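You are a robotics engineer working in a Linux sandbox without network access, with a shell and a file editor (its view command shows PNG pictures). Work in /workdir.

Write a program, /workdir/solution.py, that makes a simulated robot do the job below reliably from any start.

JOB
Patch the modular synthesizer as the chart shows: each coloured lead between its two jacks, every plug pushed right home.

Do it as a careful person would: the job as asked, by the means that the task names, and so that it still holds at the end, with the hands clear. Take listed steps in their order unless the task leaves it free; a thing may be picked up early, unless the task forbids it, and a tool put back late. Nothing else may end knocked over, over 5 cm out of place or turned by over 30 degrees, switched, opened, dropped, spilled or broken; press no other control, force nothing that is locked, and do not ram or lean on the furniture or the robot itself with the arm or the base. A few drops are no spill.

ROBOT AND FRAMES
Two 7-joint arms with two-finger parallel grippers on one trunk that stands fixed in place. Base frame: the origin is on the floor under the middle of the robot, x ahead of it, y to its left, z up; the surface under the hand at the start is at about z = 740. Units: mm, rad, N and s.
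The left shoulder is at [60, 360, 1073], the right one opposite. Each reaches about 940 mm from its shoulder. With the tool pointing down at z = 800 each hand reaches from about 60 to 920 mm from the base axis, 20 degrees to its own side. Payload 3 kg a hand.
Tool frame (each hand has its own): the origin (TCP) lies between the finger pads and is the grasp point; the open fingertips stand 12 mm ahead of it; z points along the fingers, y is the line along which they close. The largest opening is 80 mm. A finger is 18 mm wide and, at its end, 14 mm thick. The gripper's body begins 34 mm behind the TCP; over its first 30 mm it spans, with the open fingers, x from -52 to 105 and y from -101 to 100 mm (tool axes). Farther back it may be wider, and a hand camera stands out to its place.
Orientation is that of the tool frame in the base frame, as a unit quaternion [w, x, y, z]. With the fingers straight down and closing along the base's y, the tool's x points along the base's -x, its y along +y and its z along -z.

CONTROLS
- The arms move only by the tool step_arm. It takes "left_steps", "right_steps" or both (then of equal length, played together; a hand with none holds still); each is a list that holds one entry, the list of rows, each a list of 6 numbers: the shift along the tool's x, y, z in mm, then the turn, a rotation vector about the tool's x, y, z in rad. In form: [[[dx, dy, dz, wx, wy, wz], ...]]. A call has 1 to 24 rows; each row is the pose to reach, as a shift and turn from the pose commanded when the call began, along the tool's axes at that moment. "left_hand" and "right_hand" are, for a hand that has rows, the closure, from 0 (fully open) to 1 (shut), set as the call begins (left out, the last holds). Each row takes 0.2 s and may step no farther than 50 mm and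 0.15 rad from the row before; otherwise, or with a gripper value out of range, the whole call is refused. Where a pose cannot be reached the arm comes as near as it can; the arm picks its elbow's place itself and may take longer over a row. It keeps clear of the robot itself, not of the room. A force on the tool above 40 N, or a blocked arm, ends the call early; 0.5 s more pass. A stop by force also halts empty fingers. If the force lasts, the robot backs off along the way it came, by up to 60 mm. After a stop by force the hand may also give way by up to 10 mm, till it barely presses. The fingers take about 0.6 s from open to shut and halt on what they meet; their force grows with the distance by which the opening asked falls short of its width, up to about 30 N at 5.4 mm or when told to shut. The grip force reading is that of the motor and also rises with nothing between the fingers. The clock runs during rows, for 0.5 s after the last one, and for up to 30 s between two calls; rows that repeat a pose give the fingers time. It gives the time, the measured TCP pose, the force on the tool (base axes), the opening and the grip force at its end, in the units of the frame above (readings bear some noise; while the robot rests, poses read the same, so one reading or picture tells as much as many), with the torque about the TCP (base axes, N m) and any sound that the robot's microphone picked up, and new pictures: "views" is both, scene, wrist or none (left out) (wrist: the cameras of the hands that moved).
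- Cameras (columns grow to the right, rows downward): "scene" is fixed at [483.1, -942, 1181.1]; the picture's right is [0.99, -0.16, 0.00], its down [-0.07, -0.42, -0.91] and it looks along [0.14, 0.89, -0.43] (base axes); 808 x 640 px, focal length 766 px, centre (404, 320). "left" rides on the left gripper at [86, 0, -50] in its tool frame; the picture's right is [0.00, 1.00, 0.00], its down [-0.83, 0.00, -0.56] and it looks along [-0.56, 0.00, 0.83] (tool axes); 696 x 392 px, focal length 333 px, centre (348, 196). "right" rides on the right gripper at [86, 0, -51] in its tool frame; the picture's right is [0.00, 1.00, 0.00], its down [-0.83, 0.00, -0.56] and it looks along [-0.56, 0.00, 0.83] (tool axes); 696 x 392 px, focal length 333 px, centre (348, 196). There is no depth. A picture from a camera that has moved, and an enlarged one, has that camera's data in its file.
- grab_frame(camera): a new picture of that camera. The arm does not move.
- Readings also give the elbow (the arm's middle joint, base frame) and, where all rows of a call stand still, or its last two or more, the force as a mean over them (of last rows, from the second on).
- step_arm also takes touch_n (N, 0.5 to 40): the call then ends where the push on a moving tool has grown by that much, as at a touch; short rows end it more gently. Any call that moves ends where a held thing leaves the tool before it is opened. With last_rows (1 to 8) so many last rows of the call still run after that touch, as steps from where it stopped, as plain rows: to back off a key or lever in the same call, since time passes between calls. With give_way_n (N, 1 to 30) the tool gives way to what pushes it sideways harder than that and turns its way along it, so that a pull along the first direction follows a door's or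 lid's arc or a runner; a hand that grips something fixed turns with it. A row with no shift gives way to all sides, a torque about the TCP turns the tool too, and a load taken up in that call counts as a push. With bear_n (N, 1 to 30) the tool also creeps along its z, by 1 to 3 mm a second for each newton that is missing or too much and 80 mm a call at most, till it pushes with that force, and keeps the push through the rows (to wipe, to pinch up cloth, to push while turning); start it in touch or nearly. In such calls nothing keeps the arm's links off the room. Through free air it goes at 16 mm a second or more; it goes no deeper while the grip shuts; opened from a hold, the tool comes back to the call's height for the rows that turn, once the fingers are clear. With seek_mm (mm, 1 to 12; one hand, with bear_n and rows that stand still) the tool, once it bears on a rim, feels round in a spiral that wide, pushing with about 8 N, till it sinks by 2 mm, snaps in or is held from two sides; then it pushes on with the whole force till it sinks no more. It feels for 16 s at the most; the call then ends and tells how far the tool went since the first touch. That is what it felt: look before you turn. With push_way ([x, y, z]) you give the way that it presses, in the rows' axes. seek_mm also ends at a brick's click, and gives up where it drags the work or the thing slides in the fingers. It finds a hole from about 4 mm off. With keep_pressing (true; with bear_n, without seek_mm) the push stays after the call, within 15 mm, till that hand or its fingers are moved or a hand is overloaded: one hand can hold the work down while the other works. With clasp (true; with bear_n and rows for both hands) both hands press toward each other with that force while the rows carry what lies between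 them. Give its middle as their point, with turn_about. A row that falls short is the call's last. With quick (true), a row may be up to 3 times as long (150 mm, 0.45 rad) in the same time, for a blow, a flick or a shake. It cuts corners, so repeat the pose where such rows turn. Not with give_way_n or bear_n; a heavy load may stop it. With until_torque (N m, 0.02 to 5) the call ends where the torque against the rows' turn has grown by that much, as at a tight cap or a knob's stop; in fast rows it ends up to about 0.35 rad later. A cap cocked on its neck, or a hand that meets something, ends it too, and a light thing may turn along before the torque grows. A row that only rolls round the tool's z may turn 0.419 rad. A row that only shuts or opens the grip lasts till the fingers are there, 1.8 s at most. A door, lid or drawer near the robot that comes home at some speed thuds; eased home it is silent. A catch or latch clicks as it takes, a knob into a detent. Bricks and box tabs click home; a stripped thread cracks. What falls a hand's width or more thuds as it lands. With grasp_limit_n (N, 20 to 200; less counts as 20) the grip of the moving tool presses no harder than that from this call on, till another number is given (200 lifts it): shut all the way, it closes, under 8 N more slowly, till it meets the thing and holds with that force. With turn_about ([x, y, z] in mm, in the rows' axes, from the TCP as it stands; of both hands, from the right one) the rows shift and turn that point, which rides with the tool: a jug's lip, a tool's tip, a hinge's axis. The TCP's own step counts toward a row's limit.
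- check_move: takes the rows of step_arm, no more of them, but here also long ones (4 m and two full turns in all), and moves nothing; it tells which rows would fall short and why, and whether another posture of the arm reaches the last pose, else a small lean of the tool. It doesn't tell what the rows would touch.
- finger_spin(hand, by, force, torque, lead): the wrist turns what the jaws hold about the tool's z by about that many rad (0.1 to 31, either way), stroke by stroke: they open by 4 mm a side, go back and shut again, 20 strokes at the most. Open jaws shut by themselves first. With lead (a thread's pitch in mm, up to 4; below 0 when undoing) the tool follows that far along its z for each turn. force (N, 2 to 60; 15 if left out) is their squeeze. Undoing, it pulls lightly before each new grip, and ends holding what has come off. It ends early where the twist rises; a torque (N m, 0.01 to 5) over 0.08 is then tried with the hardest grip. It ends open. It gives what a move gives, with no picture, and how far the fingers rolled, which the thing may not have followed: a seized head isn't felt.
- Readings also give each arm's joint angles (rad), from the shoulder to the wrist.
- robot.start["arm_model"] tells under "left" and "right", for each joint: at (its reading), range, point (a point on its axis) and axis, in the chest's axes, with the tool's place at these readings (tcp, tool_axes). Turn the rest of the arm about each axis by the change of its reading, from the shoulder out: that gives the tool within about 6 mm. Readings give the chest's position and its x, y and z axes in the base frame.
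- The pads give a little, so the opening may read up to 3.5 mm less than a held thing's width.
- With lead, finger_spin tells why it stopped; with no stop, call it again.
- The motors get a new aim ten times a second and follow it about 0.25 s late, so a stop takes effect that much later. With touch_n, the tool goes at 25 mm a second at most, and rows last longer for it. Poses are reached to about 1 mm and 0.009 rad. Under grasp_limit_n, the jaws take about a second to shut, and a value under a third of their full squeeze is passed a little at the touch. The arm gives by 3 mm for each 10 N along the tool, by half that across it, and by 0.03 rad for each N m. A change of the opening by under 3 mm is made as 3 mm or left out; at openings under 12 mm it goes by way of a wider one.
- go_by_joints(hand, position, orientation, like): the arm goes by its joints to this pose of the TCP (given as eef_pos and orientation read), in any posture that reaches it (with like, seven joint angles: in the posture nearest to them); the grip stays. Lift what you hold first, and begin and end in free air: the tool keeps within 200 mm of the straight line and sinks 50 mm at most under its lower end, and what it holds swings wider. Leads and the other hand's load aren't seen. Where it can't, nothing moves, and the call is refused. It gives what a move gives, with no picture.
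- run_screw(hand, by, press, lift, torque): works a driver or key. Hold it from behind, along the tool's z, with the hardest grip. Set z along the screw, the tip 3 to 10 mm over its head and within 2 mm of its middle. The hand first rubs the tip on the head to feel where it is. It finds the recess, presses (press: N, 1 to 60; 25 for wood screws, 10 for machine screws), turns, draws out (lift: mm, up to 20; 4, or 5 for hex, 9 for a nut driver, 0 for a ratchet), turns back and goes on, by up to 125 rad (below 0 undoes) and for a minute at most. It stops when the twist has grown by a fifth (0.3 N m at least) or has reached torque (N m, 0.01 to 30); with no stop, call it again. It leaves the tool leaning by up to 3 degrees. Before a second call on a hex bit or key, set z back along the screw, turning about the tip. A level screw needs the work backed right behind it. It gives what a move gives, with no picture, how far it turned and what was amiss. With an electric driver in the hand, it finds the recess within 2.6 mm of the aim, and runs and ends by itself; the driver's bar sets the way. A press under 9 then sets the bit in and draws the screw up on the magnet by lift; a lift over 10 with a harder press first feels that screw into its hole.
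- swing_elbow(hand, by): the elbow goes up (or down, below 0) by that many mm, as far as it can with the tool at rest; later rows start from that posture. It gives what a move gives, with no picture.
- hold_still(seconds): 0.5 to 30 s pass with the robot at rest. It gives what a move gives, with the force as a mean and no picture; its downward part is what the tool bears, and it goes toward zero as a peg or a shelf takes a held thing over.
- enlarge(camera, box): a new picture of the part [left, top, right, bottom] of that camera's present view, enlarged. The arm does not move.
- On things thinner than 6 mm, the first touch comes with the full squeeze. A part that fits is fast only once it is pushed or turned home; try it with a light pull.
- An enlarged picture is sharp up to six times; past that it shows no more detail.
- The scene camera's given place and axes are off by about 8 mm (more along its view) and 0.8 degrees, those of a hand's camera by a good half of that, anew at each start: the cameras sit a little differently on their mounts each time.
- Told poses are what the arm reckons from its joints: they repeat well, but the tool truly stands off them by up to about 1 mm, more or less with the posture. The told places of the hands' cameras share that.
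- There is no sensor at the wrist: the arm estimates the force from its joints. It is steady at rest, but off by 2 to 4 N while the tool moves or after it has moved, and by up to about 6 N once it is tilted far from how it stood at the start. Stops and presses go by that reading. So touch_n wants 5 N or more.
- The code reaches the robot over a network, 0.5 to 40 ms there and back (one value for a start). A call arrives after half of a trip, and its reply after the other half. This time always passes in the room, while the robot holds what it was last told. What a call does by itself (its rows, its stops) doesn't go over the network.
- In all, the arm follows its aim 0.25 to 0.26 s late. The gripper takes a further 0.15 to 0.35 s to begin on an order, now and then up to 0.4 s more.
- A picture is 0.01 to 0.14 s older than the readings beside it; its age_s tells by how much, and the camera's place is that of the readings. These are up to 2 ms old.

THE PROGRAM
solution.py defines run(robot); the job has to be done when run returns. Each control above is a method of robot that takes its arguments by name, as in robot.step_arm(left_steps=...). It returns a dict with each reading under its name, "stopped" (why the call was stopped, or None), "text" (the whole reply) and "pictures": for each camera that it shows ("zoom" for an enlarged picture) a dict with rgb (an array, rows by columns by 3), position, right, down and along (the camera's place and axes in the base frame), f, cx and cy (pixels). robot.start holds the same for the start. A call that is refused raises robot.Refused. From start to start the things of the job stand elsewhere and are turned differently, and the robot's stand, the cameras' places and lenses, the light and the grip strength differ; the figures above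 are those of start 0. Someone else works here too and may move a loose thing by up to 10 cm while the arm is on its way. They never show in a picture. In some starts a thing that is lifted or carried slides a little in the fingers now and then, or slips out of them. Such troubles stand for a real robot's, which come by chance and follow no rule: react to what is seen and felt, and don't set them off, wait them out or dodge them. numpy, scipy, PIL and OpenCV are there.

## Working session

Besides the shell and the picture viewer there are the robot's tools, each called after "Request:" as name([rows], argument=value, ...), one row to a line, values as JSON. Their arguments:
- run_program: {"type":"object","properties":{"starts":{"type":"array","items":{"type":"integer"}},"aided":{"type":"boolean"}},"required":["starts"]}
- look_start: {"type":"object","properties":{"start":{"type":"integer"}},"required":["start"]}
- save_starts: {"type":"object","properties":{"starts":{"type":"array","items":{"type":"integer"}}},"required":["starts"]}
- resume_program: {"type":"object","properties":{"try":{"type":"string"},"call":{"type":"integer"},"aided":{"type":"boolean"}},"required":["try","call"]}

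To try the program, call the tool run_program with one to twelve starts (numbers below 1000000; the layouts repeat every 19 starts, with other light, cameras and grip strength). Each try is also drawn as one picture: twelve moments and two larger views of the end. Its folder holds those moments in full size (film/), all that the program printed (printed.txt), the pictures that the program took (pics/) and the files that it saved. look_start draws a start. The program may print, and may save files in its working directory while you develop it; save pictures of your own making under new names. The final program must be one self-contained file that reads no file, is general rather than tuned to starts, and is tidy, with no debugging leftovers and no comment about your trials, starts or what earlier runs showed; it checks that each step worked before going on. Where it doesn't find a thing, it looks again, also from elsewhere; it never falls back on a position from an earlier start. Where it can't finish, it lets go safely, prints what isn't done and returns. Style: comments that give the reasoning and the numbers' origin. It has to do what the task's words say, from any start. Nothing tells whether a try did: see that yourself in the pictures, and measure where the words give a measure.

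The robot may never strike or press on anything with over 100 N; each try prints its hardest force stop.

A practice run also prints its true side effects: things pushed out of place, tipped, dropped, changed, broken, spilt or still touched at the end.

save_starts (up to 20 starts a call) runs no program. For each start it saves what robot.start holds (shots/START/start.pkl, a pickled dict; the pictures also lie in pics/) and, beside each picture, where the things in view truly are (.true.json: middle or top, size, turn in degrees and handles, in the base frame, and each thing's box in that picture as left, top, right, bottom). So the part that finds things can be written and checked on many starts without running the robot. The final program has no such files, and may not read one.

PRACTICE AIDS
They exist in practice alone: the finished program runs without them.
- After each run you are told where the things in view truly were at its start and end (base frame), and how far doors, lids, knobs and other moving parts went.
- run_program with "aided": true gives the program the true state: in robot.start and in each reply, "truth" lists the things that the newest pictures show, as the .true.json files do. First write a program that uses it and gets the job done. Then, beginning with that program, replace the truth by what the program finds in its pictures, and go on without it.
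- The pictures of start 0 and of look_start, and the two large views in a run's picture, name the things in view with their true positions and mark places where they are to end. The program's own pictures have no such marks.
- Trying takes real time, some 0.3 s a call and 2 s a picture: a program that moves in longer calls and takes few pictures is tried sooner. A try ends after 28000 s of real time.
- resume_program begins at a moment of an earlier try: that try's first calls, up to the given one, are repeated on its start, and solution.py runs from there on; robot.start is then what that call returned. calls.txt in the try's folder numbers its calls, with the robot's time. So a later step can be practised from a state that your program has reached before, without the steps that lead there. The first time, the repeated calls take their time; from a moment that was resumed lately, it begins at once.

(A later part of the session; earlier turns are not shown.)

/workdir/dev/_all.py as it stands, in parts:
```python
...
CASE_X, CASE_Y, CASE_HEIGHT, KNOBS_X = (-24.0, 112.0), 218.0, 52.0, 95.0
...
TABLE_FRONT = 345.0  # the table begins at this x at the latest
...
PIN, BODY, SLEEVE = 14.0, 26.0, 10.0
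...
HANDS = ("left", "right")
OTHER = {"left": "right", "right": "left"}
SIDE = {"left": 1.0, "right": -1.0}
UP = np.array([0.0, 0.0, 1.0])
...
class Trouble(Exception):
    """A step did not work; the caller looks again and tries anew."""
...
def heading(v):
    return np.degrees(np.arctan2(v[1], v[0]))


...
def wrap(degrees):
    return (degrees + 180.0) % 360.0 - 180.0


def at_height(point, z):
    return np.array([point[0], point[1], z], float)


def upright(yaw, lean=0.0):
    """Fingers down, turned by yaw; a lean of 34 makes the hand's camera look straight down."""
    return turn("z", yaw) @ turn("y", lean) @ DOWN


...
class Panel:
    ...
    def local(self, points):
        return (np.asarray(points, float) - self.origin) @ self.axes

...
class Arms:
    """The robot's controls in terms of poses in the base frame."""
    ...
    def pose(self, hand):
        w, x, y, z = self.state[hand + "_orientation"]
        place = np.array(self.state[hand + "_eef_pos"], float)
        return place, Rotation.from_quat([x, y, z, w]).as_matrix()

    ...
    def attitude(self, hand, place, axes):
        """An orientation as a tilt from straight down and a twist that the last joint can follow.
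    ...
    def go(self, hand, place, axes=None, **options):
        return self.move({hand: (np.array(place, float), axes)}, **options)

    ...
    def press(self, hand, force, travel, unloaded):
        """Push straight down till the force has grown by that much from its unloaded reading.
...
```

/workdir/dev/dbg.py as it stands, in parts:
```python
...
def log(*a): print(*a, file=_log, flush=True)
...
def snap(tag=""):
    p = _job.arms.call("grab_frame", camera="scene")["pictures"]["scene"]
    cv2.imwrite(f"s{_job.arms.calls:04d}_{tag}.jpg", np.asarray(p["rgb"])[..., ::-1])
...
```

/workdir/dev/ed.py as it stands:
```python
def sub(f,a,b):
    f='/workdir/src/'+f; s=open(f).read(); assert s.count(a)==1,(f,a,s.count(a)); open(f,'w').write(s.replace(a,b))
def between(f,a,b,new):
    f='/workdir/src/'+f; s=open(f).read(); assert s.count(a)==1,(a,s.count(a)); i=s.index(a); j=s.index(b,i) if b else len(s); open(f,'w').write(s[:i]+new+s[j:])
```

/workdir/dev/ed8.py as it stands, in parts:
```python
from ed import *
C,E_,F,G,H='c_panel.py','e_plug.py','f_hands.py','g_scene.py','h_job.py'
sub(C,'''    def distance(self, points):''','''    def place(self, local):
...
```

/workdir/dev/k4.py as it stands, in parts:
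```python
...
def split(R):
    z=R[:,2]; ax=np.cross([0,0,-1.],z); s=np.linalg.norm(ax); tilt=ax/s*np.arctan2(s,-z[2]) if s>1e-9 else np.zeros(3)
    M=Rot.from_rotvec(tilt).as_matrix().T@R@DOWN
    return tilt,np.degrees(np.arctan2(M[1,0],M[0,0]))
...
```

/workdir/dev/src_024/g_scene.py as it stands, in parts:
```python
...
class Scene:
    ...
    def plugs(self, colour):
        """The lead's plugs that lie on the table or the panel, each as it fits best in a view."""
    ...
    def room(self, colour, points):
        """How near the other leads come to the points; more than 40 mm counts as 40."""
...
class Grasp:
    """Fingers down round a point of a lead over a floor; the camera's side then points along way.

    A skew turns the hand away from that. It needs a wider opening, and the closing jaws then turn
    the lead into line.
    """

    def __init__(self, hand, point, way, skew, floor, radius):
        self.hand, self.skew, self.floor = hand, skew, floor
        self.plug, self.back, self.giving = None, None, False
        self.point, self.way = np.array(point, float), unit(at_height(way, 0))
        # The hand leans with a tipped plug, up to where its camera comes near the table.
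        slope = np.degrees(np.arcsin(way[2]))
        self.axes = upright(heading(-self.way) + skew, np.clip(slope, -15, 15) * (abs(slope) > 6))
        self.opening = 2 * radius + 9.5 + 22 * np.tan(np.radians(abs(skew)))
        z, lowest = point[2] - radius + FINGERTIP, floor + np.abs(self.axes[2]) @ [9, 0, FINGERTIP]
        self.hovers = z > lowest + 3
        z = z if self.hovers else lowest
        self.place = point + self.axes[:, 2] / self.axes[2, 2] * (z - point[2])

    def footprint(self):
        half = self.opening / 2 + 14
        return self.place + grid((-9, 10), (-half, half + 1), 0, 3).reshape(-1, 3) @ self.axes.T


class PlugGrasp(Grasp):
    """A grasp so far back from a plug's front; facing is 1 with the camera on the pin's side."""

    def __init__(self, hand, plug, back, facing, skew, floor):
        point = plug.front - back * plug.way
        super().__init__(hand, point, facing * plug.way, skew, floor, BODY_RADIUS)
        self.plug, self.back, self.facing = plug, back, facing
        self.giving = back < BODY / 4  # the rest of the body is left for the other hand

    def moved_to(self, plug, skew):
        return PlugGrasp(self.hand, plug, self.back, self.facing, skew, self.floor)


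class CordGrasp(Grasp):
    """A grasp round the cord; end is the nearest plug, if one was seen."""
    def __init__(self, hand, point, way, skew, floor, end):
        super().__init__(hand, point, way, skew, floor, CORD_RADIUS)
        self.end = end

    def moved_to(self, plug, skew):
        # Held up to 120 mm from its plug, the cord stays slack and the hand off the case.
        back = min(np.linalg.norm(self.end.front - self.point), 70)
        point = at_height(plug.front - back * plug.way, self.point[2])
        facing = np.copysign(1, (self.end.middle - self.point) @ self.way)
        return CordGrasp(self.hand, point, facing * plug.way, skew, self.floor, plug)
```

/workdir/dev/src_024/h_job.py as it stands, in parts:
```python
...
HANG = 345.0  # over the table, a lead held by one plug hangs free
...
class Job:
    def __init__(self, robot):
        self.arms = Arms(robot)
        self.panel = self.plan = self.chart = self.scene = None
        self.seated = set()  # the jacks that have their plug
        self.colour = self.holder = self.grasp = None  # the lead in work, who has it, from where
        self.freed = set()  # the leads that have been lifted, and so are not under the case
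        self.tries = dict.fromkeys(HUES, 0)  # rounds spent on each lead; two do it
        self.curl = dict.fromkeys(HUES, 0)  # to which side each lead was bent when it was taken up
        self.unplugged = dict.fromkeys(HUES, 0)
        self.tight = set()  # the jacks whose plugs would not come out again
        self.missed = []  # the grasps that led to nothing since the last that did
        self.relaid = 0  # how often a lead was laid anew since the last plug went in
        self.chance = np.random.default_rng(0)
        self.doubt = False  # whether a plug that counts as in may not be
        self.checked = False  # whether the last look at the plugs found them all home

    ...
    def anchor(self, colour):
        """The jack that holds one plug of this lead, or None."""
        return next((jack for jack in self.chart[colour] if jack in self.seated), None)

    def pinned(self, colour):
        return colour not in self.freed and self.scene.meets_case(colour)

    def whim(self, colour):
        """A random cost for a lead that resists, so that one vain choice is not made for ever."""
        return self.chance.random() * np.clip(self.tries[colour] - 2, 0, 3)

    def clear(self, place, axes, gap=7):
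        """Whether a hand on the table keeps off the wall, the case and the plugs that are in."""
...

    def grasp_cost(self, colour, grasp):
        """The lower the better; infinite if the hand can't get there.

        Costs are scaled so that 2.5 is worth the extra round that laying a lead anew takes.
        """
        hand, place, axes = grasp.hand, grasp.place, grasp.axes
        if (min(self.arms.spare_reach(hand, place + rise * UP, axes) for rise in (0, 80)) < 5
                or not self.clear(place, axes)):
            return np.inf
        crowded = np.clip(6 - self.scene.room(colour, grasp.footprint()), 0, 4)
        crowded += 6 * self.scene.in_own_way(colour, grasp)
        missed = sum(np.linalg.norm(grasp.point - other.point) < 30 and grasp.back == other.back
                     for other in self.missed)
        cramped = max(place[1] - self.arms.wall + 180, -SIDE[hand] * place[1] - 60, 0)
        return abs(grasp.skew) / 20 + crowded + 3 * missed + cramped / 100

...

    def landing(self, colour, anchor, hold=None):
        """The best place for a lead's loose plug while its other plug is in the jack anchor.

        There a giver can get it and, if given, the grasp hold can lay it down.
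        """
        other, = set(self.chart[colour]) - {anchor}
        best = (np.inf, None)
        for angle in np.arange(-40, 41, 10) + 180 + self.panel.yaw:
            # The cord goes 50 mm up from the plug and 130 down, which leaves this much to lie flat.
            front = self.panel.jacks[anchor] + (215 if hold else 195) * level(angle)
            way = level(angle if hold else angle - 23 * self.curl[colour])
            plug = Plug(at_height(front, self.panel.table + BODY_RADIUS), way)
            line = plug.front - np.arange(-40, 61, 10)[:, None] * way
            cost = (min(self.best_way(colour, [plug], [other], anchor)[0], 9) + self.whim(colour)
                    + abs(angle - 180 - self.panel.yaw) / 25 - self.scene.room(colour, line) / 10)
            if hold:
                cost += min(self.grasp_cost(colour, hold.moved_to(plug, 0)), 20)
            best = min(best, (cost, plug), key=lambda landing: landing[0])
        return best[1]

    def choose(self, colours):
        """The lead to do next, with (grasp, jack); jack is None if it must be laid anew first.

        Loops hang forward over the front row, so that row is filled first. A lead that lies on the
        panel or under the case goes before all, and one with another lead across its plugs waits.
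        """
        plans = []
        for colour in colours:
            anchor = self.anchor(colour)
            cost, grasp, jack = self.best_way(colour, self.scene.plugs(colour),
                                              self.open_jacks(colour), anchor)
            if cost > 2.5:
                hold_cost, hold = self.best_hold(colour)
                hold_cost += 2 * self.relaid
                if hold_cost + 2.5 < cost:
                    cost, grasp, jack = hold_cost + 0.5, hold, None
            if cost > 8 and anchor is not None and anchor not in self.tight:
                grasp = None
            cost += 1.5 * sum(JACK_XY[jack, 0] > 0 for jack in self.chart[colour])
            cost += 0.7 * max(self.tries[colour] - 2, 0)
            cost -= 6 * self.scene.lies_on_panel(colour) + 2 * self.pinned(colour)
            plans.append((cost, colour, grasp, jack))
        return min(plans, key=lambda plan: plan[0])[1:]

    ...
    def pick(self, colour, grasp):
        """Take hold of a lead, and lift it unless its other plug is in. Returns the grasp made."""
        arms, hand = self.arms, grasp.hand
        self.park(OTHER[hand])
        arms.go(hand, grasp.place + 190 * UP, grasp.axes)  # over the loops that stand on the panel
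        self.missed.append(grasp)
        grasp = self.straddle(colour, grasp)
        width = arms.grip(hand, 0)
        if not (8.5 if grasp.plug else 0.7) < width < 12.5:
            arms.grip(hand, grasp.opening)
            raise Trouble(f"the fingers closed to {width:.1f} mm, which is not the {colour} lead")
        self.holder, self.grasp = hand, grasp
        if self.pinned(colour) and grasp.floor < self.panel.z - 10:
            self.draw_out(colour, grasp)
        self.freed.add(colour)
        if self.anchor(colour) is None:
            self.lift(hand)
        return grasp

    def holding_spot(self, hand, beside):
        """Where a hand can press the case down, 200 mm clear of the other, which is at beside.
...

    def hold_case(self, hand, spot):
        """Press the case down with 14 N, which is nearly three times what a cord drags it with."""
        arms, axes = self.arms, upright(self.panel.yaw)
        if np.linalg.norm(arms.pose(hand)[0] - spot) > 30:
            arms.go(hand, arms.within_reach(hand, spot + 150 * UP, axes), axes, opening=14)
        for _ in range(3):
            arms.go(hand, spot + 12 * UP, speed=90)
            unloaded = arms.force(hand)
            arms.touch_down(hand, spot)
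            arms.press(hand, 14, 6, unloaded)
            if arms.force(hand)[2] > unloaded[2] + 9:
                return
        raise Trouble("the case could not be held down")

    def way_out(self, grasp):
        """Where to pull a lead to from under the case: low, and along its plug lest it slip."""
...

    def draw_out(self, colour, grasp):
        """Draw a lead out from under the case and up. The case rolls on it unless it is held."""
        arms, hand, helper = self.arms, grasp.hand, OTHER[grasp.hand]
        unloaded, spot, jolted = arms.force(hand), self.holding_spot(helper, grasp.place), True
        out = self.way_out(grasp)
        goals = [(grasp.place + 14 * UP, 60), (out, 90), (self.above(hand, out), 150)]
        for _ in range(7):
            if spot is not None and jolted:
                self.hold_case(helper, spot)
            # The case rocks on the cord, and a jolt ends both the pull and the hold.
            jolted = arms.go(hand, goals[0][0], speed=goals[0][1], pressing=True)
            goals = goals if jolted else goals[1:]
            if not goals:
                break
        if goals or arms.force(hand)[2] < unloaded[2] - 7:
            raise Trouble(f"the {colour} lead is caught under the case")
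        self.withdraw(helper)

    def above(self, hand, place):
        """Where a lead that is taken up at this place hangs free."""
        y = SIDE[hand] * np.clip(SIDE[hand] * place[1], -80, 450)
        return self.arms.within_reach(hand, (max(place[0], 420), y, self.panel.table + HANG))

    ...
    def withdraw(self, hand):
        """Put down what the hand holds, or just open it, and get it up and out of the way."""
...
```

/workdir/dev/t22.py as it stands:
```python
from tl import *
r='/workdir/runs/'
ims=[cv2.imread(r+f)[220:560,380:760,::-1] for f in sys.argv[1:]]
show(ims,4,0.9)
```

View /workdir/dev/m0.png

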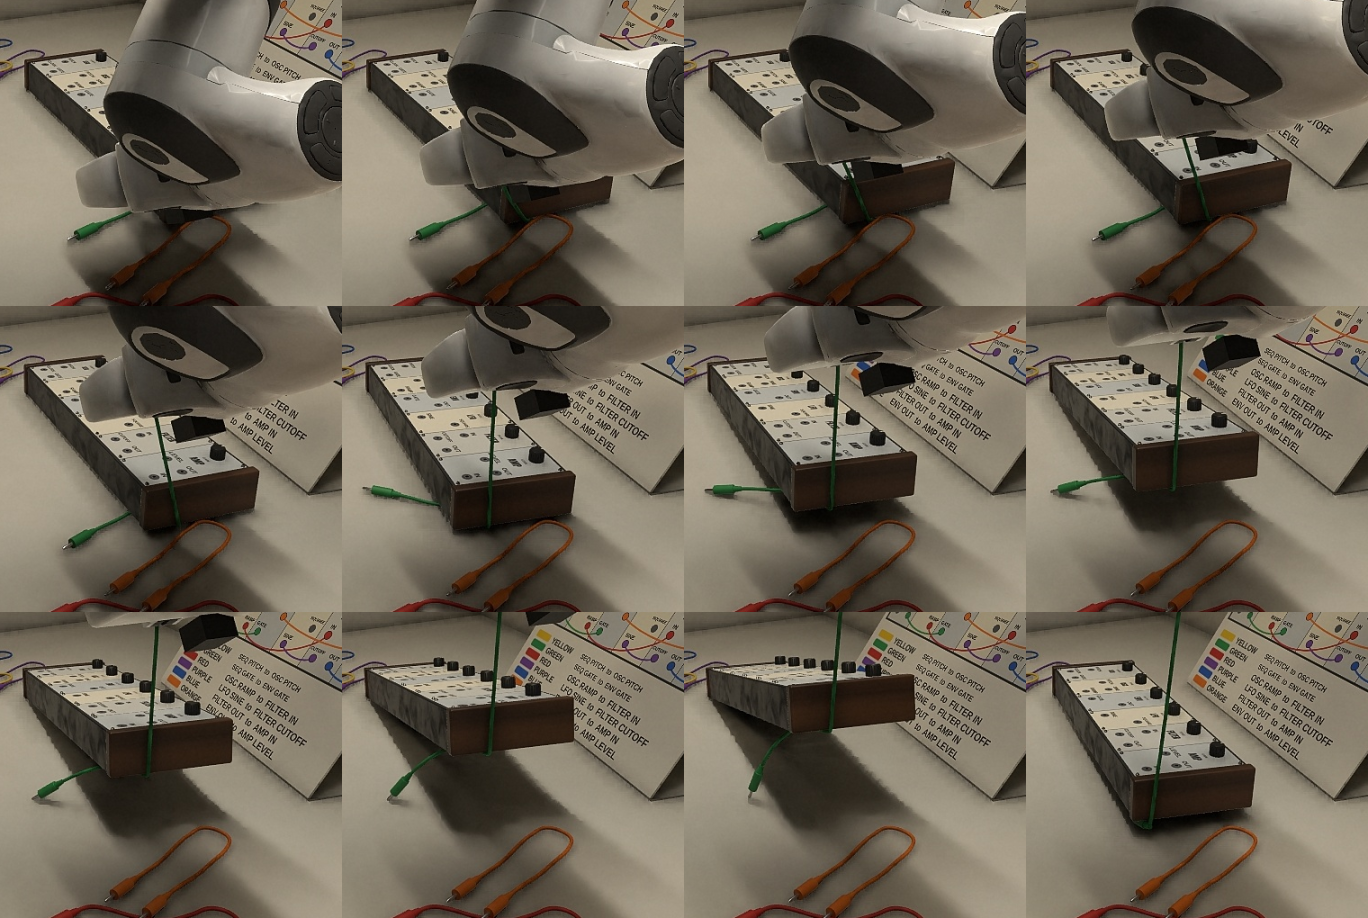

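```bash
cd /workdir/dev; cat ed.py; cat > e40.py <<'E'
from ed import *
sub('h_job.py', '''        self.freed = set()  # the leads that have been lifted, and so are not under the case
''', '''        self.freed = set()  # the leads that have been lifted, and so are not under the case
        self.caught = set()  # the leads that did not come out from under it at a level pull
''')
sub('h_job.py', '''    def landing(self, colour, anchor, hold=None):''', '''    def best_sleeve(self, colour):
        """The cheapest (cost, grasp) round a sleeve. The inner leg leaves the case at its front."""
        grasps = [PlugGrasp(hand, plug, BODY + SLEEVE + 0.5, 1, 0, self.panel.table)
                  for plug in self.scene.plugs(colour) for hand in HANDS]
        costs = [self.grasp_cost(colour, grasp) + self.whim(colour)
                 + (abs(self.panel.local(grasp.point)[1]) - CASE_Y) / 10 for grasp in grasps]
        return min(zip(costs, grasps), key=lambda hold: hold[0], default=(np.inf, None))

    def landing(self, colour, anchor, hold=None):''')
sub('h_job.py', '''            if cost > 8 and anchor is not None and anchor not in self.tight:
''', '''            if colour in self.caught and self.pinned(colour):
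                sleeve_cost, sleeve = self.best_sleeve(colour)
                if sleeve_cost < 8:
                    cost, grasp, jack = 0, sleeve, None
            if cost > 8 and anchor is not None and anchor not in self.tight:
''')
sub('h_job.py', '''        if not (8.5 if grasp.plug else 0.7) < width < 12.5:''', '''        if not (8.5 if grasp.plug and not grasp.by_sleeve else 0.7) < width < 12.5:''')
sub('g_scene.py', '''        self.plug, self.back, self.giving = None, None, False''', '''        self.plug, self.back, self.giving, self.by_sleeve = None, None, False, False''')
sub('g_scene.py', '''        self.giving = back < BODY / 4  # the rest of the body is left for the other hand
''', '''        self.giving = back < BODY / 4  # the rest of the body is left for the other hand
        self.by_sleeve = back > BODY
''')
sub('h_job.py', '''    def hold_case(self, hand, spot):
        """Press the case down with 14 N, which is nearly three times what a cord drags it with."""
''', '''    def hold_case(self, hand, spot, force):
''')
sub('h_job.py', '''            arms.press(hand, 14, 6, unloaded)
            if arms.force(hand)[2] > unloaded[2] + 9:''', '''            arms.press(hand, force, 6, unloaded)
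            if arms.force(hand)[2] > unloaded[2] + 0.6 * force:''')
between('h_job.py', '''    def draw_out(self, colour, grasp):''', '''    def above(self, hand, place):''', '''    def way_up(self, grasp):
        """The (place, axes, speed) that pull a lead straight up the case's front by its sleeve.

        That takes the weight off the foot that stands on the cord. The hand turns round and leans
        till the plug points nearly up: its shoulder then bears on the pads, and it can't slide.
        """
        panel = self.panel
        y = np.clip(panel.local(grasp.point)[1], 10 - CASE_Y, CASE_Y - 10)
        over = panel.place([CASE_X[0] - 14, y, 20])
        return [(grasp.place + 0.3 * (over - grasp.place), None, 60),
                (over, upright(panel.yaw + 180, 55), 60),
                (at_height(over, panel.table + HANG), None, 40)]

    def draw_out(self, colour, grasp):
        """Draw a lead out from under the case and up, while the other hand holds the case down."""
        arms, hand, helper = self.arms, grasp.hand, OTHER[grasp.hand]
        unloaded, spot, jolted = arms.force(hand), self.holding_spot(helper, grasp.place), True
        self.caught.add(colour)  # till it is out
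        if not grasp.by_sleeve:
            # The case rolls on the cord; 14 N is nearly three times what that drags it with.
            force, out = 14, self.way_out(grasp)
            goals = [(grasp.place + 14 * UP, None, 60), (out, None, 90),
                     (self.above(hand, out), None, 150)]
        elif spot is not None:
            force, goals = 5, self.way_up(grasp)  # the helper only keeps the case from rising
        else:
            raise Trouble("there is no place to hold the case down at")
        for _ in range(7):
            if spot is not None and jolted:
                self.hold_case(helper, spot, force)
            # The case rocks on the cord, and a jolt ends both the pull and the hold.
            place, axes, speed = goals[0]
            jolted = arms.go(hand, place, axes, speed=speed, pressing=True)
            goals = goals if jolted else goals[1:]
            if not goals:
                break
        if goals or arms.force(hand)[2] < unloaded[2] - (11 if grasp.by_sleeve else 7):
            raise Trouble(f"the {colour} lead is caught under the case")
        self.withdraw(helper)

''')
E
python3 e40.py; cat > x8.py <<'E'
_go = Arms.go
def _dbg_go(self, hand, place, axes=None, **o):
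    if o.get("speed") == 40 and o.get("pressing"):
        p0 = self.pose(hand)[0]
        for k in range(1, 13):
            if _go(self, hand, p0 + (place - p0) * k / 12, axes, **o): return True
            log("    helper", self.force(OTHER[hand]), self.pose(OTHER[hand])[0]); snap("pull")
        return False
    return _go(self, hand, place, axes, **o)
Arms.go = _dbg_go
MAX_ROUNDS = 2
E
cd ..; dev/build.sh dbg x6 x7 x8
```

```text
def sub(f,a,b):
    f='/workdir/src/'+f; s=open(f).read(); assert s.count(a)==1,(f,a,s.count(a)); open(f,'w').write(s.replace(a,b))
def between(f,a,b,new):
    f='/workdir/src/'+f; s=open(f).read(); assert s.count(a)==1,(a,s.count(a)); i=s.index(a); j=s.index(b,i) if b else len(s); open(f,'w').write(s[:i]+new+s[j:])
1993 solution.py
```

Request:
resume_program(try="024_start11", call=24)

```text
start 11: the program ran to its end; ended at 188 s after 104 calls; force stops 0; side effects: none; picture: runs/031_start11/film.png
truly, at the start (base frame, mm): blue patch lead middle [670.0, 377.0, 743.0]; blue plug middle [570.0, 378.0, 746.0], turned 100.0 degrees; blue plug middle [576.0, 341.0, 746.0], turned 100.0 degrees; yellow patch lead middle [622.0, 244.0, 746.0]; yellow plug middle [526.0, 258.0, 746.0], turned 88.0 degrees; yellow plug middle [525.0, 220.0, 746.0], turned 88.0 degrees; purple patch lead middle [713.0, 273.0, 743.0]; purple plug middle [620.0, 238.0, 746.0], turned 121.0 degrees; purple plug middle [640.0, 205.0, 746.0], turned 121.0 degrees; green patch lead middle [665.0, -265.0, 743.0]; green plug middle [565.0, -269.0, 746.0], turned 103.0 degrees; green plug middle [574.0, -306.0, 746.0], turned 103.0 degrees; orange patch lead middle [660.0, -329.0, 743.0]; orange plug middle [562.0, -350.0, 746.0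], turned 113.0 degrees; orange plug middle [577.0, -385.0, 746.0], turned 113.0 degrees; red patch lead middle [579.0, -404.0, 743.0]
truly, at the end (base frame, mm): blue patch lead middle [670.0, 377.0, 743.0]; blue plug middle [570.0, 378.0, 746.0], turned 100.0 degrees; blue plug middle [576.0, 341.0, 746.0], turned 100.0 degrees; yellow patch lead middle [622.0, 244.0, 746.0]; yellow plug middle [526.0, 258.0, 746.0], turned 88.0 degrees; yellow plug middle [525.0, 220.0, 746.0], turned 88.0 degrees; purple patch lead middle [713.0, 273.0, 743.0]; purple plug middle [620.0, 238.0, 746.0], turned 121.0 degrees; purple plug middle [640.0, 205.0, 746.0], turned 121.0 degrees; green patch lead middle [595.0, -202.0, 745.0]; green plug middle [635.0, -288.0, 752.0], turned -116.0 degrees; green plug middle [637.0, -256.0, 746.0], turned -31.0 degrees; orange patch lead middle [639.0, -305.0, 743.0]; orange plug middle [569.0, -378.0, 746.0], turned 145.0 degrees; orange plug middle [593.0, -391.0, 746.0], turned 139.0 degrees; red patch lead middle [579.0, -404.0, 743.0]
/workdir/runs/024_start11/state0024.pkl
Trying anew, as a move was stopped in row 6 (right hand): the held thing left the tool; the commanded pose is now the measured one.
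Trying anew, as the green lead is caught under the case.
seated 0
```

```bash
cd /workdir; cut -c1-170 runs/031_start11/log.txt | sed -e 's/q=\[[^]]*\]*//' | grep -v -e "aim " -e straddle -e touch_down -e " v0" | sed -n 5,100p; python3 dev/t22.py $(cd runs; ls 031_start11/s0*.jpg | head -12) 
```

```text
    c7 t=39.2 unwind L p=[ 429.9  372.1 1149.7] F=[ 1.2 -1.1  0.4] op=0.0  ey=313 {'hand': 'left'}  
    c8 t=41.4 _dbg_go R p=[ 554.2 -271.9  943.5] F=[ 1.4 -0.4 -0.2] op=0.0  ey=-353   
    c9 t=43.1 _dbg_go R p=[ 563.6 -305.   822.4] F=[ 1.4 -0.4 -0.3] op=19.9  ey=-397 {'right_hand': 0.74}  
    c11 t=44.5 _dbg_go R p=[ 547.2 -237.   822.1] F=[-0.1 -0.6 -0.5] op=19.9  ey=-372 {'right_hand': 0.74}  
    aimed (array([ 554.9, -271.5,  745.8]), array([-55.4, -13.5,   1.6]), 0.94, False)
    c13 t=46.6 _dbg_go R p=[ 554.4 -271.6  797.9] F=[ 1.2 -0.1  0. ] op=19.9  ey=-387 {'right_hand': 0.74}  
    c14 t=47.9 _dbg_go R p=[ 554.4 -271.7  767.4] F=[ 2.1  0.  -0.3] op=19.9  ey=-385   
    c15 t=49.6 _dbg_go R p=[ 554.2 -271.8  754.9] F=[1.7 0.2 0.2] op=19.9  ey=-384 {'touch_n': 6}  
    c16 t=51.9 _dbg_go R p=[ 554.  -272.   752.6] F=[0.2 0.6 1.1] op=19.9  ey=-384 {'touch_n': 6}  stopped in row 7 (right hand): th
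    c17 t=53.2 pick R p=[ 553.9 -272.   752.6] F=[ 0.6  0.6 -0.1] op=10.3  ey=-384 {'right_hand': 1.0}  
    c18 t=56.8 _dbg_go L p=[724.3   6.6 959.1] F=[ 1.7 -0.4  1.5] op=14.1  ey=269 {'left_hand': 0.82}  
    c19 t=59.5 _dbg_go L p=[750.8  -7.  816.9] F=[ 2.1 -0.3  1. ] op=14.1  ey=241   
    c20 t=61.0 _dbg_go L p=[751.4  -5.6 806.7] F=[ 1.1 -0.2  0.1] op=14.1  ey=241 {'touch_n': 6}  
    c21 t=63.0 _dbg_go L p=[750.4  -7.8 803.6] F=[0.4 0.1 1.1] op=14.1  ey=243 {'touch_n': 6}  
    c22 t=63.9 press L p=[750.3  -7.8 803. ] F=[ 1.8 -0.6  5.1] op=13.9  ey=243   
    c23 t=64.8 press L p=[750.3  -7.9 802.9] F=[-0.3  0.   9.7] op=14.1  ey=242   
    c24 t=65.8 press L p=[750.3  -7.9 802.9] F=[-1.8  0.8 13. ] op=14.1  ey=242   
    c25 t=66.7 press L p=[750.3  -7.9 802.9] F=[-0.2  0.5 15.8] op=14.1  ey=242   
    c26 t=68.0 _dbg_go R p=[ 555.6 -271.1  766.2] F=[ 4.4 -0.4 -0.7] op=10.3  ey=-385   
    c27 t=70.1 _dbg_go R p=[ 498.6 -325.4  766.1] F=[ 2.5 -0.6  0.5] op=0.0  ey=-401   stopped in row 6 (right hand): the held thing
TROUBLE a move was stopped in row 6 (right hand): the held thing left the tool; the commanded pose is now the measured one
    c29 t=71.1 relax L p=[749.9  -9.  812.4] F=[ 1.5 -1.3  0.4] op=14.1  ey=243   
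    c30 t=72.4 withdraw L p=[749.8  -9.  812.3] F=[ 1.6 -1.   0.6] op=19.9  ey=243 {'left_hand': 0.75}  
    c31 t=74.0 _dbg_go L p=[747.8  -8.7 853.6] F=[ 0.9 -0.5  1.1] op=19.9  ey=247   
    c32 t=75.7 _dbg_go L p=[ 713.2   11.1 1004. ] F=[ 2.  -1.1 -0.1] op=19.9  ey=276   
    c33 t=78.4 unwind L p=[ 429.7  372.1 1150. ] F=[ 1.9 -1.1  0.1] op=19.9  ey=313 {'hand': 'left'}  
    c34 t=80.2 _dbg_go R p=[ 497.9 -326.6  816.1] F=[ 1.4 -0.2  0.3] op=0.0  ey=-394   
    c35 t=82.1 _dbg_go R p=[ 497.5 -325.1 1000.4] F=[ 2.  -0.7 -1.4] op=0.0  ey=-313   
    c36 t=83.8 unwind R p=[ 429.6 -470.  1150.1] F=[ 1.9  0.3 -1. ] op=0.0  ey=-310 {'hand': 'right'}  
== round 2 after call 36, real 69 s, cpu 5 s, seated []
    c37 t=86.3 look_from L p=[ 632.5  260.2 1049.6] F=[-0.1 -3.1  0.1] op=0.0  ey=364 {'left_hand': 1.0, 'right_hand': 1.0}  
    c37 t=86.3 look_from R p=[ 631.1 -259.2 1049.1] F=[0.6 1.5 0.3] op=0.0  ey=-370 {'left_hand': 1.0, 'right_hand': 1.0}  
ROUND green anchor None jack None ('right', array([ 580. , -282.6,  745.6]), -149, 0, True) pinned True
    c40 t=92.5 unwind L p=[ 429.8  372.2 1149.5] F=[ 1.3 -1.   0.9] op=0.0  ey=314 {'hand': 'left'}  
    c41 t=94.9 _dbg_go R p=[ 579.4 -282.8  943.2] F=[0.6 0.8 1.2] op=0.0  ey=-364   
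    c42 t=96.6 _dbg_go R p=[ 599.1 -313.   822.7] F=[ 1.7 -0.2  0.9] op=19.9  ey=-400 {'right_hand': 0.74}  
    c44 t=98.0 _dbg_go R p=[ 562.6 -252.2  822.5] F=[ 1.4 -0.2  0.9] op=19.9  ey=-376 {'right_hand': 0.74}  
    aimed (array([ 548.5, -302.5,  745.8]), array([-49. , -29. ,   1.3]), 0.94, False)
    c46 t=100.5 _dbg_go R p=[ 579.5 -283.7  797.3] F=[0.  1.2 0.7] op=19.9  ey=-390 {'right_hand': 0.74}  
    c47 t=101.9 _dbg_go R p=[ 579.9 -284.   767.1] F=[0.8 0.8 0.1] op=19.9  ey=-389   
    c48 t=103.4 _dbg_go R p=[ 580.  -284.5  763.6] F=[1.2 0.3 0.5] op=19.9  ey=-389 {'touch_n': 6}  stopped in row 5 (right hand): t
    c49 t=104.7 _dbg_go R p=[ 597.8 -313.6  822.8] F=[ 0.5  0.9 -0.6] op=19.9  ey=-399 {'right_hand': 0.74}  
    c51 t=106.1 _dbg_go R p=[ 561.9 -253.5  822.2] F=[ 1.4 -1.8 -0.4] op=19.9  ey=-375 {'right_hand': 0.74}  
    aimed (array([ 548.4, -302.3,  745.8]), array([-48.9, -29.4,   0.2]), 0.99, False)
    c53 t=109.2 _dbg_go R p=[ 522.  -319.2  797.6] F=[0.7 0.3 0.2] op=19.9  ey=-395 {'right_hand': 0.74}  
    c54 t=110.5 _dbg_go R p=[ 521.4 -318.4  767.2] F=[ 1.1 -0.6  1.5] op=19.9  ey=-396   
    c55 t=112.3 _dbg_go R p=[ 522.1 -318.   755.3] F=[1.6 0.8 1. ] op=19.9  ey=-395 {'touch_n': 6}  
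    c56 t=114.8 _dbg_go R p=[ 521.8 -318.   752.4] F=[1.9 0.4 0.7] op=19.9  ey=-395 {'touch_n': 6}  stopped in row 8 (right hand): t
    c57 t=115.5 _dbg_go R p=[ 521.9 -318.   753.6] F=[2.4 0.  0.7] op=19.9  ey=-395   
    c58 t=118.9 _dbg_go R p=[ 579.8 -283.9  753. ] F=[-0.5 -1.3  0.5] op=19.9  ey=-385   
    c59 t=124.6 pick R p=[ 579.6 -283.9  753. ] F=[-0.2 -0.5  0.3] op=8.7  ey=-385 {'right_hand': 1.0}  
    c60 t=128.3 _dbg_go L p=[721.5   7.3 958.6] F=[ 1.5 -1.   0.1] op=14.1  ey=271 {'left_hand': 0.82}  
    c61 t=131.0 _dbg_go L p=[749.3  -6.1 816.7] F=[ 1.2 -0.3  2.3] op=14.1  ey=242   
    c62 t=132.6 _dbg_go L p=[748.   -6.4 807. ] F=[ 1.3 -0.1  2. ] op=14.1  ey=241 {'touch_n': 6}  
    c63 t=134.5 _dbg_go L p=[747.9  -6.4 803.7] F=[ 1.  -1.   1.4] op=14.1  ey=241 {'touch_n': 6}  
    c64 t=135.4 press L p=[748.   -6.8 803.1] F=[-0.5 -1.8  7.2] op=13.9  ey=243   
    c65 t=136.4 press L p=[748.2  -7.7 802.9] F=[-2.8  0.2 12.5] op=13.9  ey=243   
    c66 t=137.7 _dbg_go R p=[ 592.4 -280.9  770.7] F=[-3.  -1.6 -0.6] op=8.6  ey=-385   
    c67 t=140.9 _dbg_go R p=[ 608.9 -276.9  791.8] F=[ 1.3 -1.7  1. ] op=8.2  ey=-329   
    c68 t=144.0 _dbg_go R p=[ 623.9 -272.1  810.5] F=[ 1.   2.4 -7.2] op=8.0  ey=-309   
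    c69 t=145.6 _dbg_go R p=[ 623.7 -273.1  831.4] F=[  1.4   1.  -13.6] op=8.0  ey=-313   
    helper [ 2.9 -1.3 11.7] [750.3  -7.4 803.1]
    c71 t=147.3 _dbg_go R p=[ 624.1 -272.2  860.6] F=[ 0.7  2.4 -9.7] op=6.3  ey=-318   
    helper [ 5.6 -1.  10.4] [750.9  -7.1 803. ]
    c73 t=148.9 _dbg_go R p=[ 623.3 -271.8  877.8] F=[  2.1   1.7 -11.6] op=6.3  ey=-321   
    helper [ 5.6 -0.8 10.8] [751.1  -7.  803. ]
    c75 t=150.7 _dbg_go R p=[ 623.2 -272.2  900.9] F=[  0.4   2.4 -15.1] op=6.3  ey=-326   
    helper [ 5.3 -0.6 10.7] [751.   -7.  803.1]
    c77 t=152.5 _dbg_go R p=[ 623.5 -273.5  925. ] F=[ -0.3   2.5 -12.8] op=6.5  ey=-331   
    helper [ 4.8 -0.3 10.4] [750.8  -7.  803.1]
    c79 t=154.1 _dbg_go R p=[ 622.8 -272.5  949. ] F=[ -0.5   0.6 -14.2] op=6.3  ey=-336   
    helper [-1.9  1.2 12.9] [748.6  -7.4 803.5]
    c81 t=155.7 _dbg_go R p=[ 623.2 -272.8  971.6] F=[  0.3   0.4 -16.4] op=6.3  ey=-341   
    helper [ 0.  -0.8 11.8] [749.1  -7.6 803.9]
    c83 t=157.3 _dbg_go R p=[ 624.6 -272.9  991.7] F=[ -0.7   1.  -19. ] op=6.3  ey=-345   
    helper [ 5.5 -1.3 17.8] [752.4  -7.6 807.4]
    c85 t=159.1 _dbg_go R p=[ 623.1 -272.9 1017.2] F=[ -0.4   1.6 -19.5] op=6.3  ey=-351   
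    helper [ 7.1  0.3 19.6] [753.5  -7.4 810.1]
    c87 t=160.7 _dbg_go R p=[ 624.1 -274.4 1047.2] F=[-1.1 -0.9 -0.5] op=6.3  ey=-357   
    helper [ 6.  -1.4 10.3] [751.1  -7.7 806.1]
    c89 t=162.1 _dbg_go R p=[ 624.4 -273.2 1059. ] F=[  0.3  -1.5 -11.3] op=6.3  ey=-360   
    helper [ 8.8 -3.8 14.3] [752.6  -7.9 806.3]
    c91 t=163.9 _dbg_go R p=[ 623.7 -273.  1085.2] F=[  0.6  -1.  -17.3] op=6.3  ey=-364   
    helper [ 5.2  1.8 19.8] [753.3  -6.8 809.4]
TROUBLE the green lead is caught under the case
    c94 t=164.9 relax L p=[752.6  -6.5 810.3] F=[ 5.2  1.4 12.3] op=13.5  ey=244   
    c95 t=167.4 withdraw L p=[754.3  -6.6 812.6] F=[ 2.  -0.6  1.7] op=19.9  ey=243 {'left_hand': 0.75}  
    c96 t=169.0 _dbg_go L p=[747.   -7.6 849.7] F=[ 1.3 -0.3  1.1] op=19.9  ey=246   
    c97 t=170.7 _dbg_go L p=[ 717.7   13.2 1004.2] F=[1.1 0.8 0.7] op=19.9  ey=273   
    c98 t=173.5 unwind L p=[ 429.7  372.6 1150.1] F=[ 0.6 -1.4  1.9] op=19.9  ey=311 {'hand': 'left'}  
    c99 t=176.6 _dbg_go R p=[ 625.  -272.8  800.9] F=[-0.2 -1.9  1.9] op=6.3  ey=-313   
    c100 t=179.2 _dbg_go R p=[ 622.4 -273.4  766.2] F=[-1.5 -1.1  3. ] op=6.3  ey=-306 {'touch_n': 6}  stopped in row 10 (right hand
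    c101 t=180.5 put_down R p=[ 622.6 -273.4  766.4] F=[-0.3 -0.9  2.5] op=30.2  ey=-306 {'right_hand': 0.62}  
    c102 t=182.2 _dbg_go R p=[ 573.5 -272.7  785.5] F=[-0.3 -1.5  1.2] op=60.2  ey=-308 {'right_hand': 0.25}  
    c103 t=184.2 _dbg_go R p=[ 572.2 -273.3  961. ] F=[-1.1 -2.  -0.1] op=60.2  ey=-348   
    c104 t=188.4 unwind R p=[ 430.  -469.5 1149.9] F=[ 1.6 -0.7 -0.5] op=60.2  ey=-312 {'hand': 'right'}  
```

View /workdir/dev/m0.png

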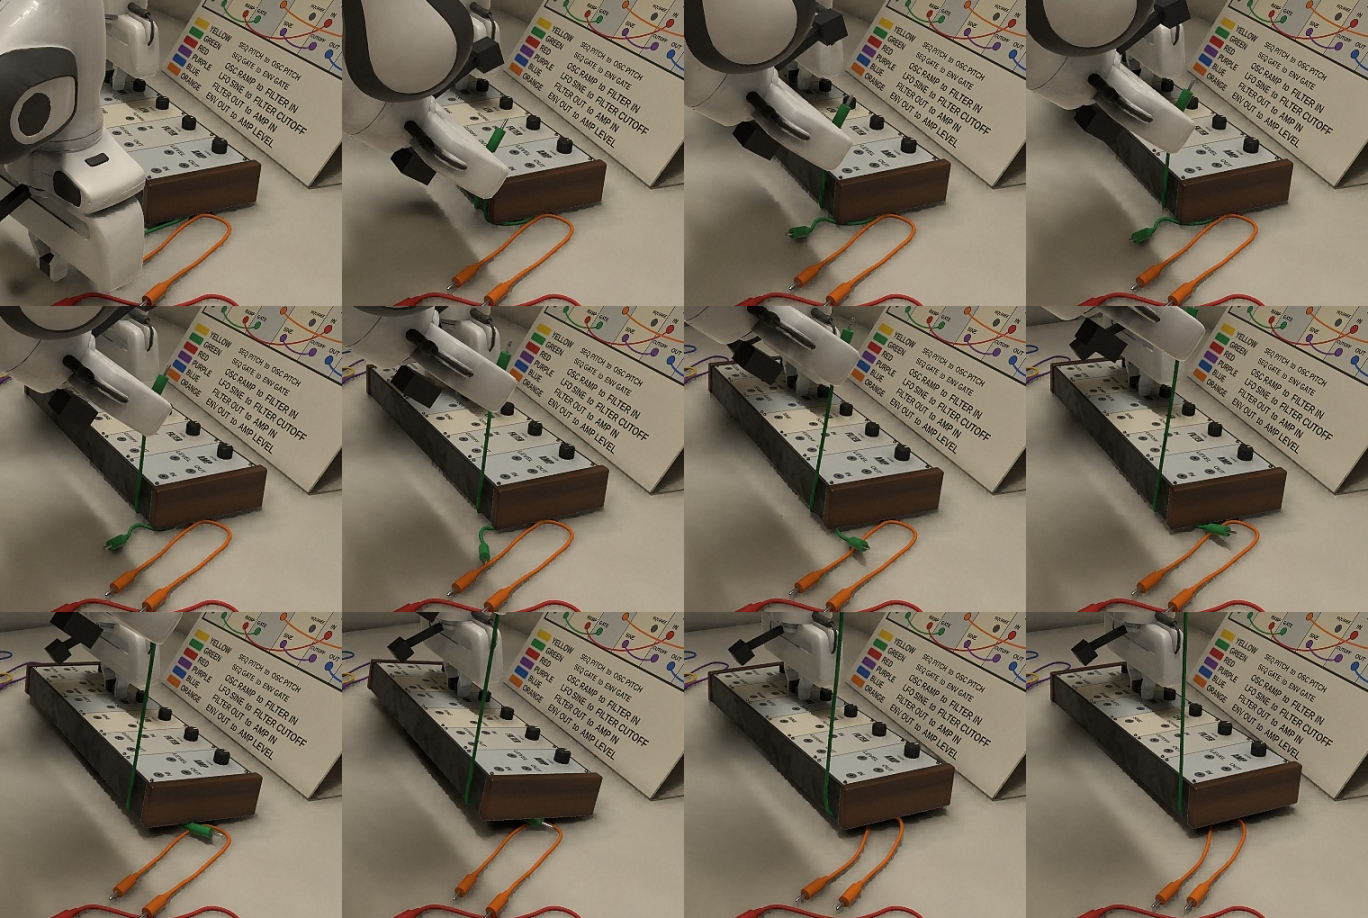

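```bash
cd /workdir/dev; cat > e41.py <<'E'
from ed import *
sub('h_job.py', '''                (at_height(over, panel.table + HANG), None, 40)]''', '''                (at_height(over, panel.table + HANG + 60), None, 40)]  # the far plug comes last''')
E
python3 e41.py; cd ..; ALL=1 python3 dev/sum.py 024_start38 | cut -c1-200 | tail -50; cat dev/rp.py
```

```text
#### 024_start38
r1 c25 green a- j1 R 524 -172 746 171 0 plug PIN [in F 6.31] ok
r2 c100 green a1 j6 R 433 95 746 -135 0 plug  [in T -0.07] ok
r3 c147 purple a- j11 L 493 126 746 171 0 plug PIN [in F 3.72] ok
r4 c212 purple a11 j- R 539 -102 746 114 68 plug 
r5 c235 purple a11 j8 L 373 34 746 155 0 plug  {refused} [in F 5.21] ok
r6 c295 blue a- j15 L 443 296 746 147 0 plug  [in T 1.64] ok
r7 c344 blue a15 j12 L 250 -108 746 -166 0 plug  !! blue lead is not where it was
r8 c365 blue a15 j- L 264 -105 746 -166 0 plug  !! blue lead is not where it was
r9 c385 blue a15 j12 L 250 -108 746 -166 0 plug  !! blue lead is not where it was
r10 c405 blue a15 j- R 334 -95 742 21 0 cord  !! fingers closed to 0.0 mm, which is not blue lead
r11 c433 blue a15 j- L 339 -57 742 43 0 cord  !! blue lead is not where it was
r12 c453 blue a15 j- R 301 -88 742 29 0 cord 
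r13 c480 blue a15 j12 L 261 -10 746 94 0 plug  !! blue lead is not where it was
r14 c500 blue a15 j12 L 260 -11 746 94 0 plug  !! blue lead is not where it was
r15 c520 blue a15 j- L 261 -24 746 97 0 plug  !! blue lead is not where it was
r16 c540 blue a15 j12 L 259 -56 746 157 0 plug  !! blue lead is not where it was
r17 c560 blue a15 j- R 296 -84 742 -36 0 cord  !! blue lead is not where it was
r18 c580 blue a15 j12 R 258 -56 746 159 0 plug  !! blue lead is not where it was
r19 c600 blue a15 j- R 272 -61 746 158 0 plug  !! blue lead is not where it was
r20 c620 red a- j5 R 582 -459 746 -161 0 plug  [in F 11.7] [in F 5.5] ok
r21 c677 red a5 j10 L 363 179 746 129 0 plug  [in F 1.81] ok
r22 c725 yellow a- j3 L 506 255 746 172 0 plug PIN !! yellow plug does not sit right in left hand
r23 c772 orange a- j7 R 498 -337 746 164 0 plug  [in F 4.72] ok
r24 c824 orange a7 j13 R 351 27 746 134 0 plug  {refused} !! left hand fell short of its goal {refused}
END seated [1, 5, 6, 7, 8, 10, 11, 15] real 3332 s
"""replay the planner on recorded rounds: python3 rp.py run [rounds]"""
from tl import *
import _all
_all.log=lambda *a:None
class R:
    Refused=Exception
    def __init__(s,n): s.start=pickle.load(open(f'/workdir/shots/{n%19}/start.pkl','rb'))
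def job_at(run,r):
    n=int(run.split('start')[1]); job=Job(R(n)); txt=rounds(run)[r]
    c=int(re.search(r'after call (\d+)',txt)[1]); st=pickle.load(open(f'/workdir/runs/{run}/state{c:04d}.pkl','rb'))
    job.panel=Panel(*st['panel']); job.plan=st['plan']; job.chart=st['chart']; job.seated=st['seated']; job.tries=st['tries']; job.arms.wall=st['wall'] if st['wall']<1e4 else 560
    job.freed={c for c in job.chart if job.anchor(c) is not None}|set(st.get('freed',()))
    vs=[load(run,k) for k in views_of(run,r,'survey')]
    if not vs: return None,None
    job.panel=track_panel(vs[:2],job.panel,job.plan)
    job.scene=Scene(vs,job.panel,[c for c in job.chart if job.anchor(c) is not None])
    return job,txt
if __name__=='__main__':
    run=sys.argv[1]
    for r in [int(a) for a in sys.argv[2:]] or range(1,len(rounds(run))):
        job,txt=job_at(run,r)
        if not job: continue
        t=time.time(); cols=job.left_to_do(); cols=[c for c in cols if job.anchor(c) is not None][:1] or cols
        c,g,j=job.choose(cols)
        old=re.search(r'ROUND (.*)',txt); old=re.sub(r'array|[(),\'\[\]]|\.\d+','',old[1]) if old else ''
        new=f"{c} j{j} "+(f"{g.hand[0]} {g.point[:2].round()} h{heading(g.way):.0f} sk{g.skew} back{g.back} cost{job.grasp_cost(c,g):.1f}" if g else '-')
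        print(run[4:],r,new,'| old',re.sub(' +',' ',old)[:60],f'{time.time()-t:.1f}s')
```

```bash
cd /workdir/dev; cat > e42.py <<'E'
from ed import *
sub('g_scene.py', '''        self.plug, self.back, self.facing = plug, back, facing
''', '''        self.plug, self.back, self.facing = plug, back, facing
''')
sub('g_scene.py', '''    A skew turns the hand away from that. It needs a wider opening, and the closing jaws then turn
    the lead into line.
''', '''    A skew turns the hand away from that. It needs a wider opening, and the closing jaws then turn
    the lead into line. facing is 1 if way points on to the lead's nearer end, else -1.
''')
sub('g_scene.py', '''    """A grasp so far back from a plug's front; facing is 1 with the camera on the pin's side."""''', '''    """A grasp so far back from a plug's front."""''')
sub('g_scene.py', '''        self.end = end

''', '''        self.end, self.facing = end, np.copysign(1, (end.middle - point) @ self.way) if end else 1

''')
sub('g_scene.py', '''        facing = np.copysign(1, (self.end.middle - self.point) @ self.way)
        return CordGrasp(self.hand, point, facing * plug.way, skew, self.floor, plug)''', '''        return CordGrasp(self.hand, point, self.facing * plug.way, skew, self.floor, plug)''')
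sub('h_job.py', '''    def grasp_cost(self, colour, grasp):''', '''    def winds(self, grasp):
        """Whether the wrist would have to straighten a plugged-in lead by turning it further round.

        Its cord would then wind about the fingers.
        """
        bend = wrap(heading(grasp.facing * grasp.way) - 180 - self.panel.yaw) + grasp.skew
        twist = self.arms.attitude(grasp.hand, grasp.place, grasp.axes)[1] - self.panel.yaw
        return not -90 < SIDE[grasp.hand] * (bend - twist) < 270

    def grasp_cost(self, colour, grasp):''')
sub('h_job.py', '''                or not self.clear(place, axes)):
            return np.inf
        crowded''', '''                or not self.clear(place, axes)
                or (self.anchor(colour) is not None and self.winds(grasp))):
            return np.inf
        crowded''')
sub('h_job.py', '''                    + abs(angle - 180 - self.panel.yaw) / 25 - self.scene.room(colour, line) / 10)
''', '''                    + abs(angle - 180 - self.panel.yaw) / 25 - self.scene.room(colour, line) / 10
                    + max(TABLE_FRONT - front[0], 0) / 10)
''')
sub('h_job.py', '''            if cost > 8 and anchor is not None and anchor not in self.tight:
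''', '''            if (cost > 8 or len(self.missed) > 3) and anchor not in (None, *self.tight):
''')
E
python3 e42.py; python3 rp.py 024_start38 2 4 5; for s in 4 21 15 16 18 31 36 26 48 28; do python3 rp.py 024_start$s; done > /tmp/rp.txt; awk '{print}' /tmp/rp.txt | cut -c1-150 | python3 -c "
import sys,re
for l in sys.stdin:
    a,b=l.split('| old')
    m=re.match(r'\S+ \d+ (\w+) j(\w+) (\w)',a); o=re.match(r' (\w+) anchor \w+ jack (\w+) (\w)',b)
    if not m or not o or m.groups()!=o.groups() or 'jNone' in a: print(l.rstrip())
"
```

```text
start38 2 green j6 r [433.  95.] h-135 sk0 back-0.5 cost0.4 | old green anchor 1 jack 6 right 433. 95 746. -135 0 True pinned  0.4s
start38 4 purple jNone l [521.   2.] h-148 sk-20 backNone cost1.0 | old purple anchor 11 jack None right 539 -102 746 114 68 True pi 1.0s
start38 5 purple j8 l [373.  34.] h155 sk0 back-0.5 cost0.0 | old purple anchor 11 jack 8 left 373 34 746. 155 0 True pinned F 1.0s
start4 11 yellow jNone r [ 556. -111.] h-95 sk-55 back13.0 cost2.8 | old yellow anchor None jack None right 556. -111 747. -95 -55 Tr 0.6s
start21 9 orange jNone r [ 562. -290.] h-134 sk0 backNone cost0.0 | old orange anchor None jack None right 582 -313 742 -153 0 False 2.0s
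start21 12 yellow jNone l [567. 320.] h-93 sk0 backNone cost0.0 | old yellow anchor None jack None left 599. 326 742 -79 0 False p 0.4s
start15 7 yellow jNone l [512. 354.] h149 sk0 back13.0 cost0.0 | old yellow anchor None jack None left 512 354 746 150 0 True pin 1.0s
start18 2 green jNone l [512.  63.] h102 sk68 backNone cost3.4 | old green anchor 1 jack None left 511 67 743 103 68 False pinned 0.7s
start18 12 purple jNone r [496. -64.] h-159 sk0 backNone cost0.0 | old purple anchor 11 jack None right 492 -64 743 -157 0 False pi 0.6s
start18 14 orange jNone r [ 565. -358.] h-4 sk0 backNone cost0.0 | old orange anchor None jack None right 560 -357 743 -5 0 False p 0.5s
start26 2 green jNone l [522. 122.] h-114 sk-55 back13.0 cost2.8 | old green anchor 1 jack None left 521 121 746 -114 -55 True pinn 0.7s
start26 10 yellow jNone l [537. 434.] h0 sk0 backNone cost0.0 | old yellow anchor None jack None left 539 405. 743. 165 0 False  1.3s
start26 13 orange jNone r [ 547. -321.] h-22 sk0 backNone cost0.0 | old orange anchor None jack None right 532 -347. 743. -35 0 Fals 0.7s
start48 7 orange jNone r [ 770. -370.] h163 sk0 back13.0 cost0.0 | old orange anchor None jack None right 770 -370 745 163 0 True p 1.2s
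start48 8 yellow jNone l [515. 255.] h-164 sk0 back13.0 cost0.0 | old orange anchor None jack 13 left 535 -226 745 -153 0 True pin 1.6s
start48 10 yellow jNone l [515. 256.] h-164 sk0 back13.0 cost0.0 | old purple anchor None jack None left 785 297 742 12 55 False pi 0.9s
start28 9 yellow jNone l [589. 407.] h-164 sk0 back13.0 cost0.0 | old yellow anchor None jack None left 589. 407. 746. -164 0 True 0.9s
start28 11 yellow jNone l [532. 324.] h148 sk0 back13.0 cost0.0 | old yellow anchor 2 jack None left 531 324 745 148 0 True pinned 0.3s
start28 14 orange jNone r [ 569. -295.] h-14 sk0 backNone cost0.0 | old orange anchor None jack None right 568 -295 742 -14 0 False  0.5s
```

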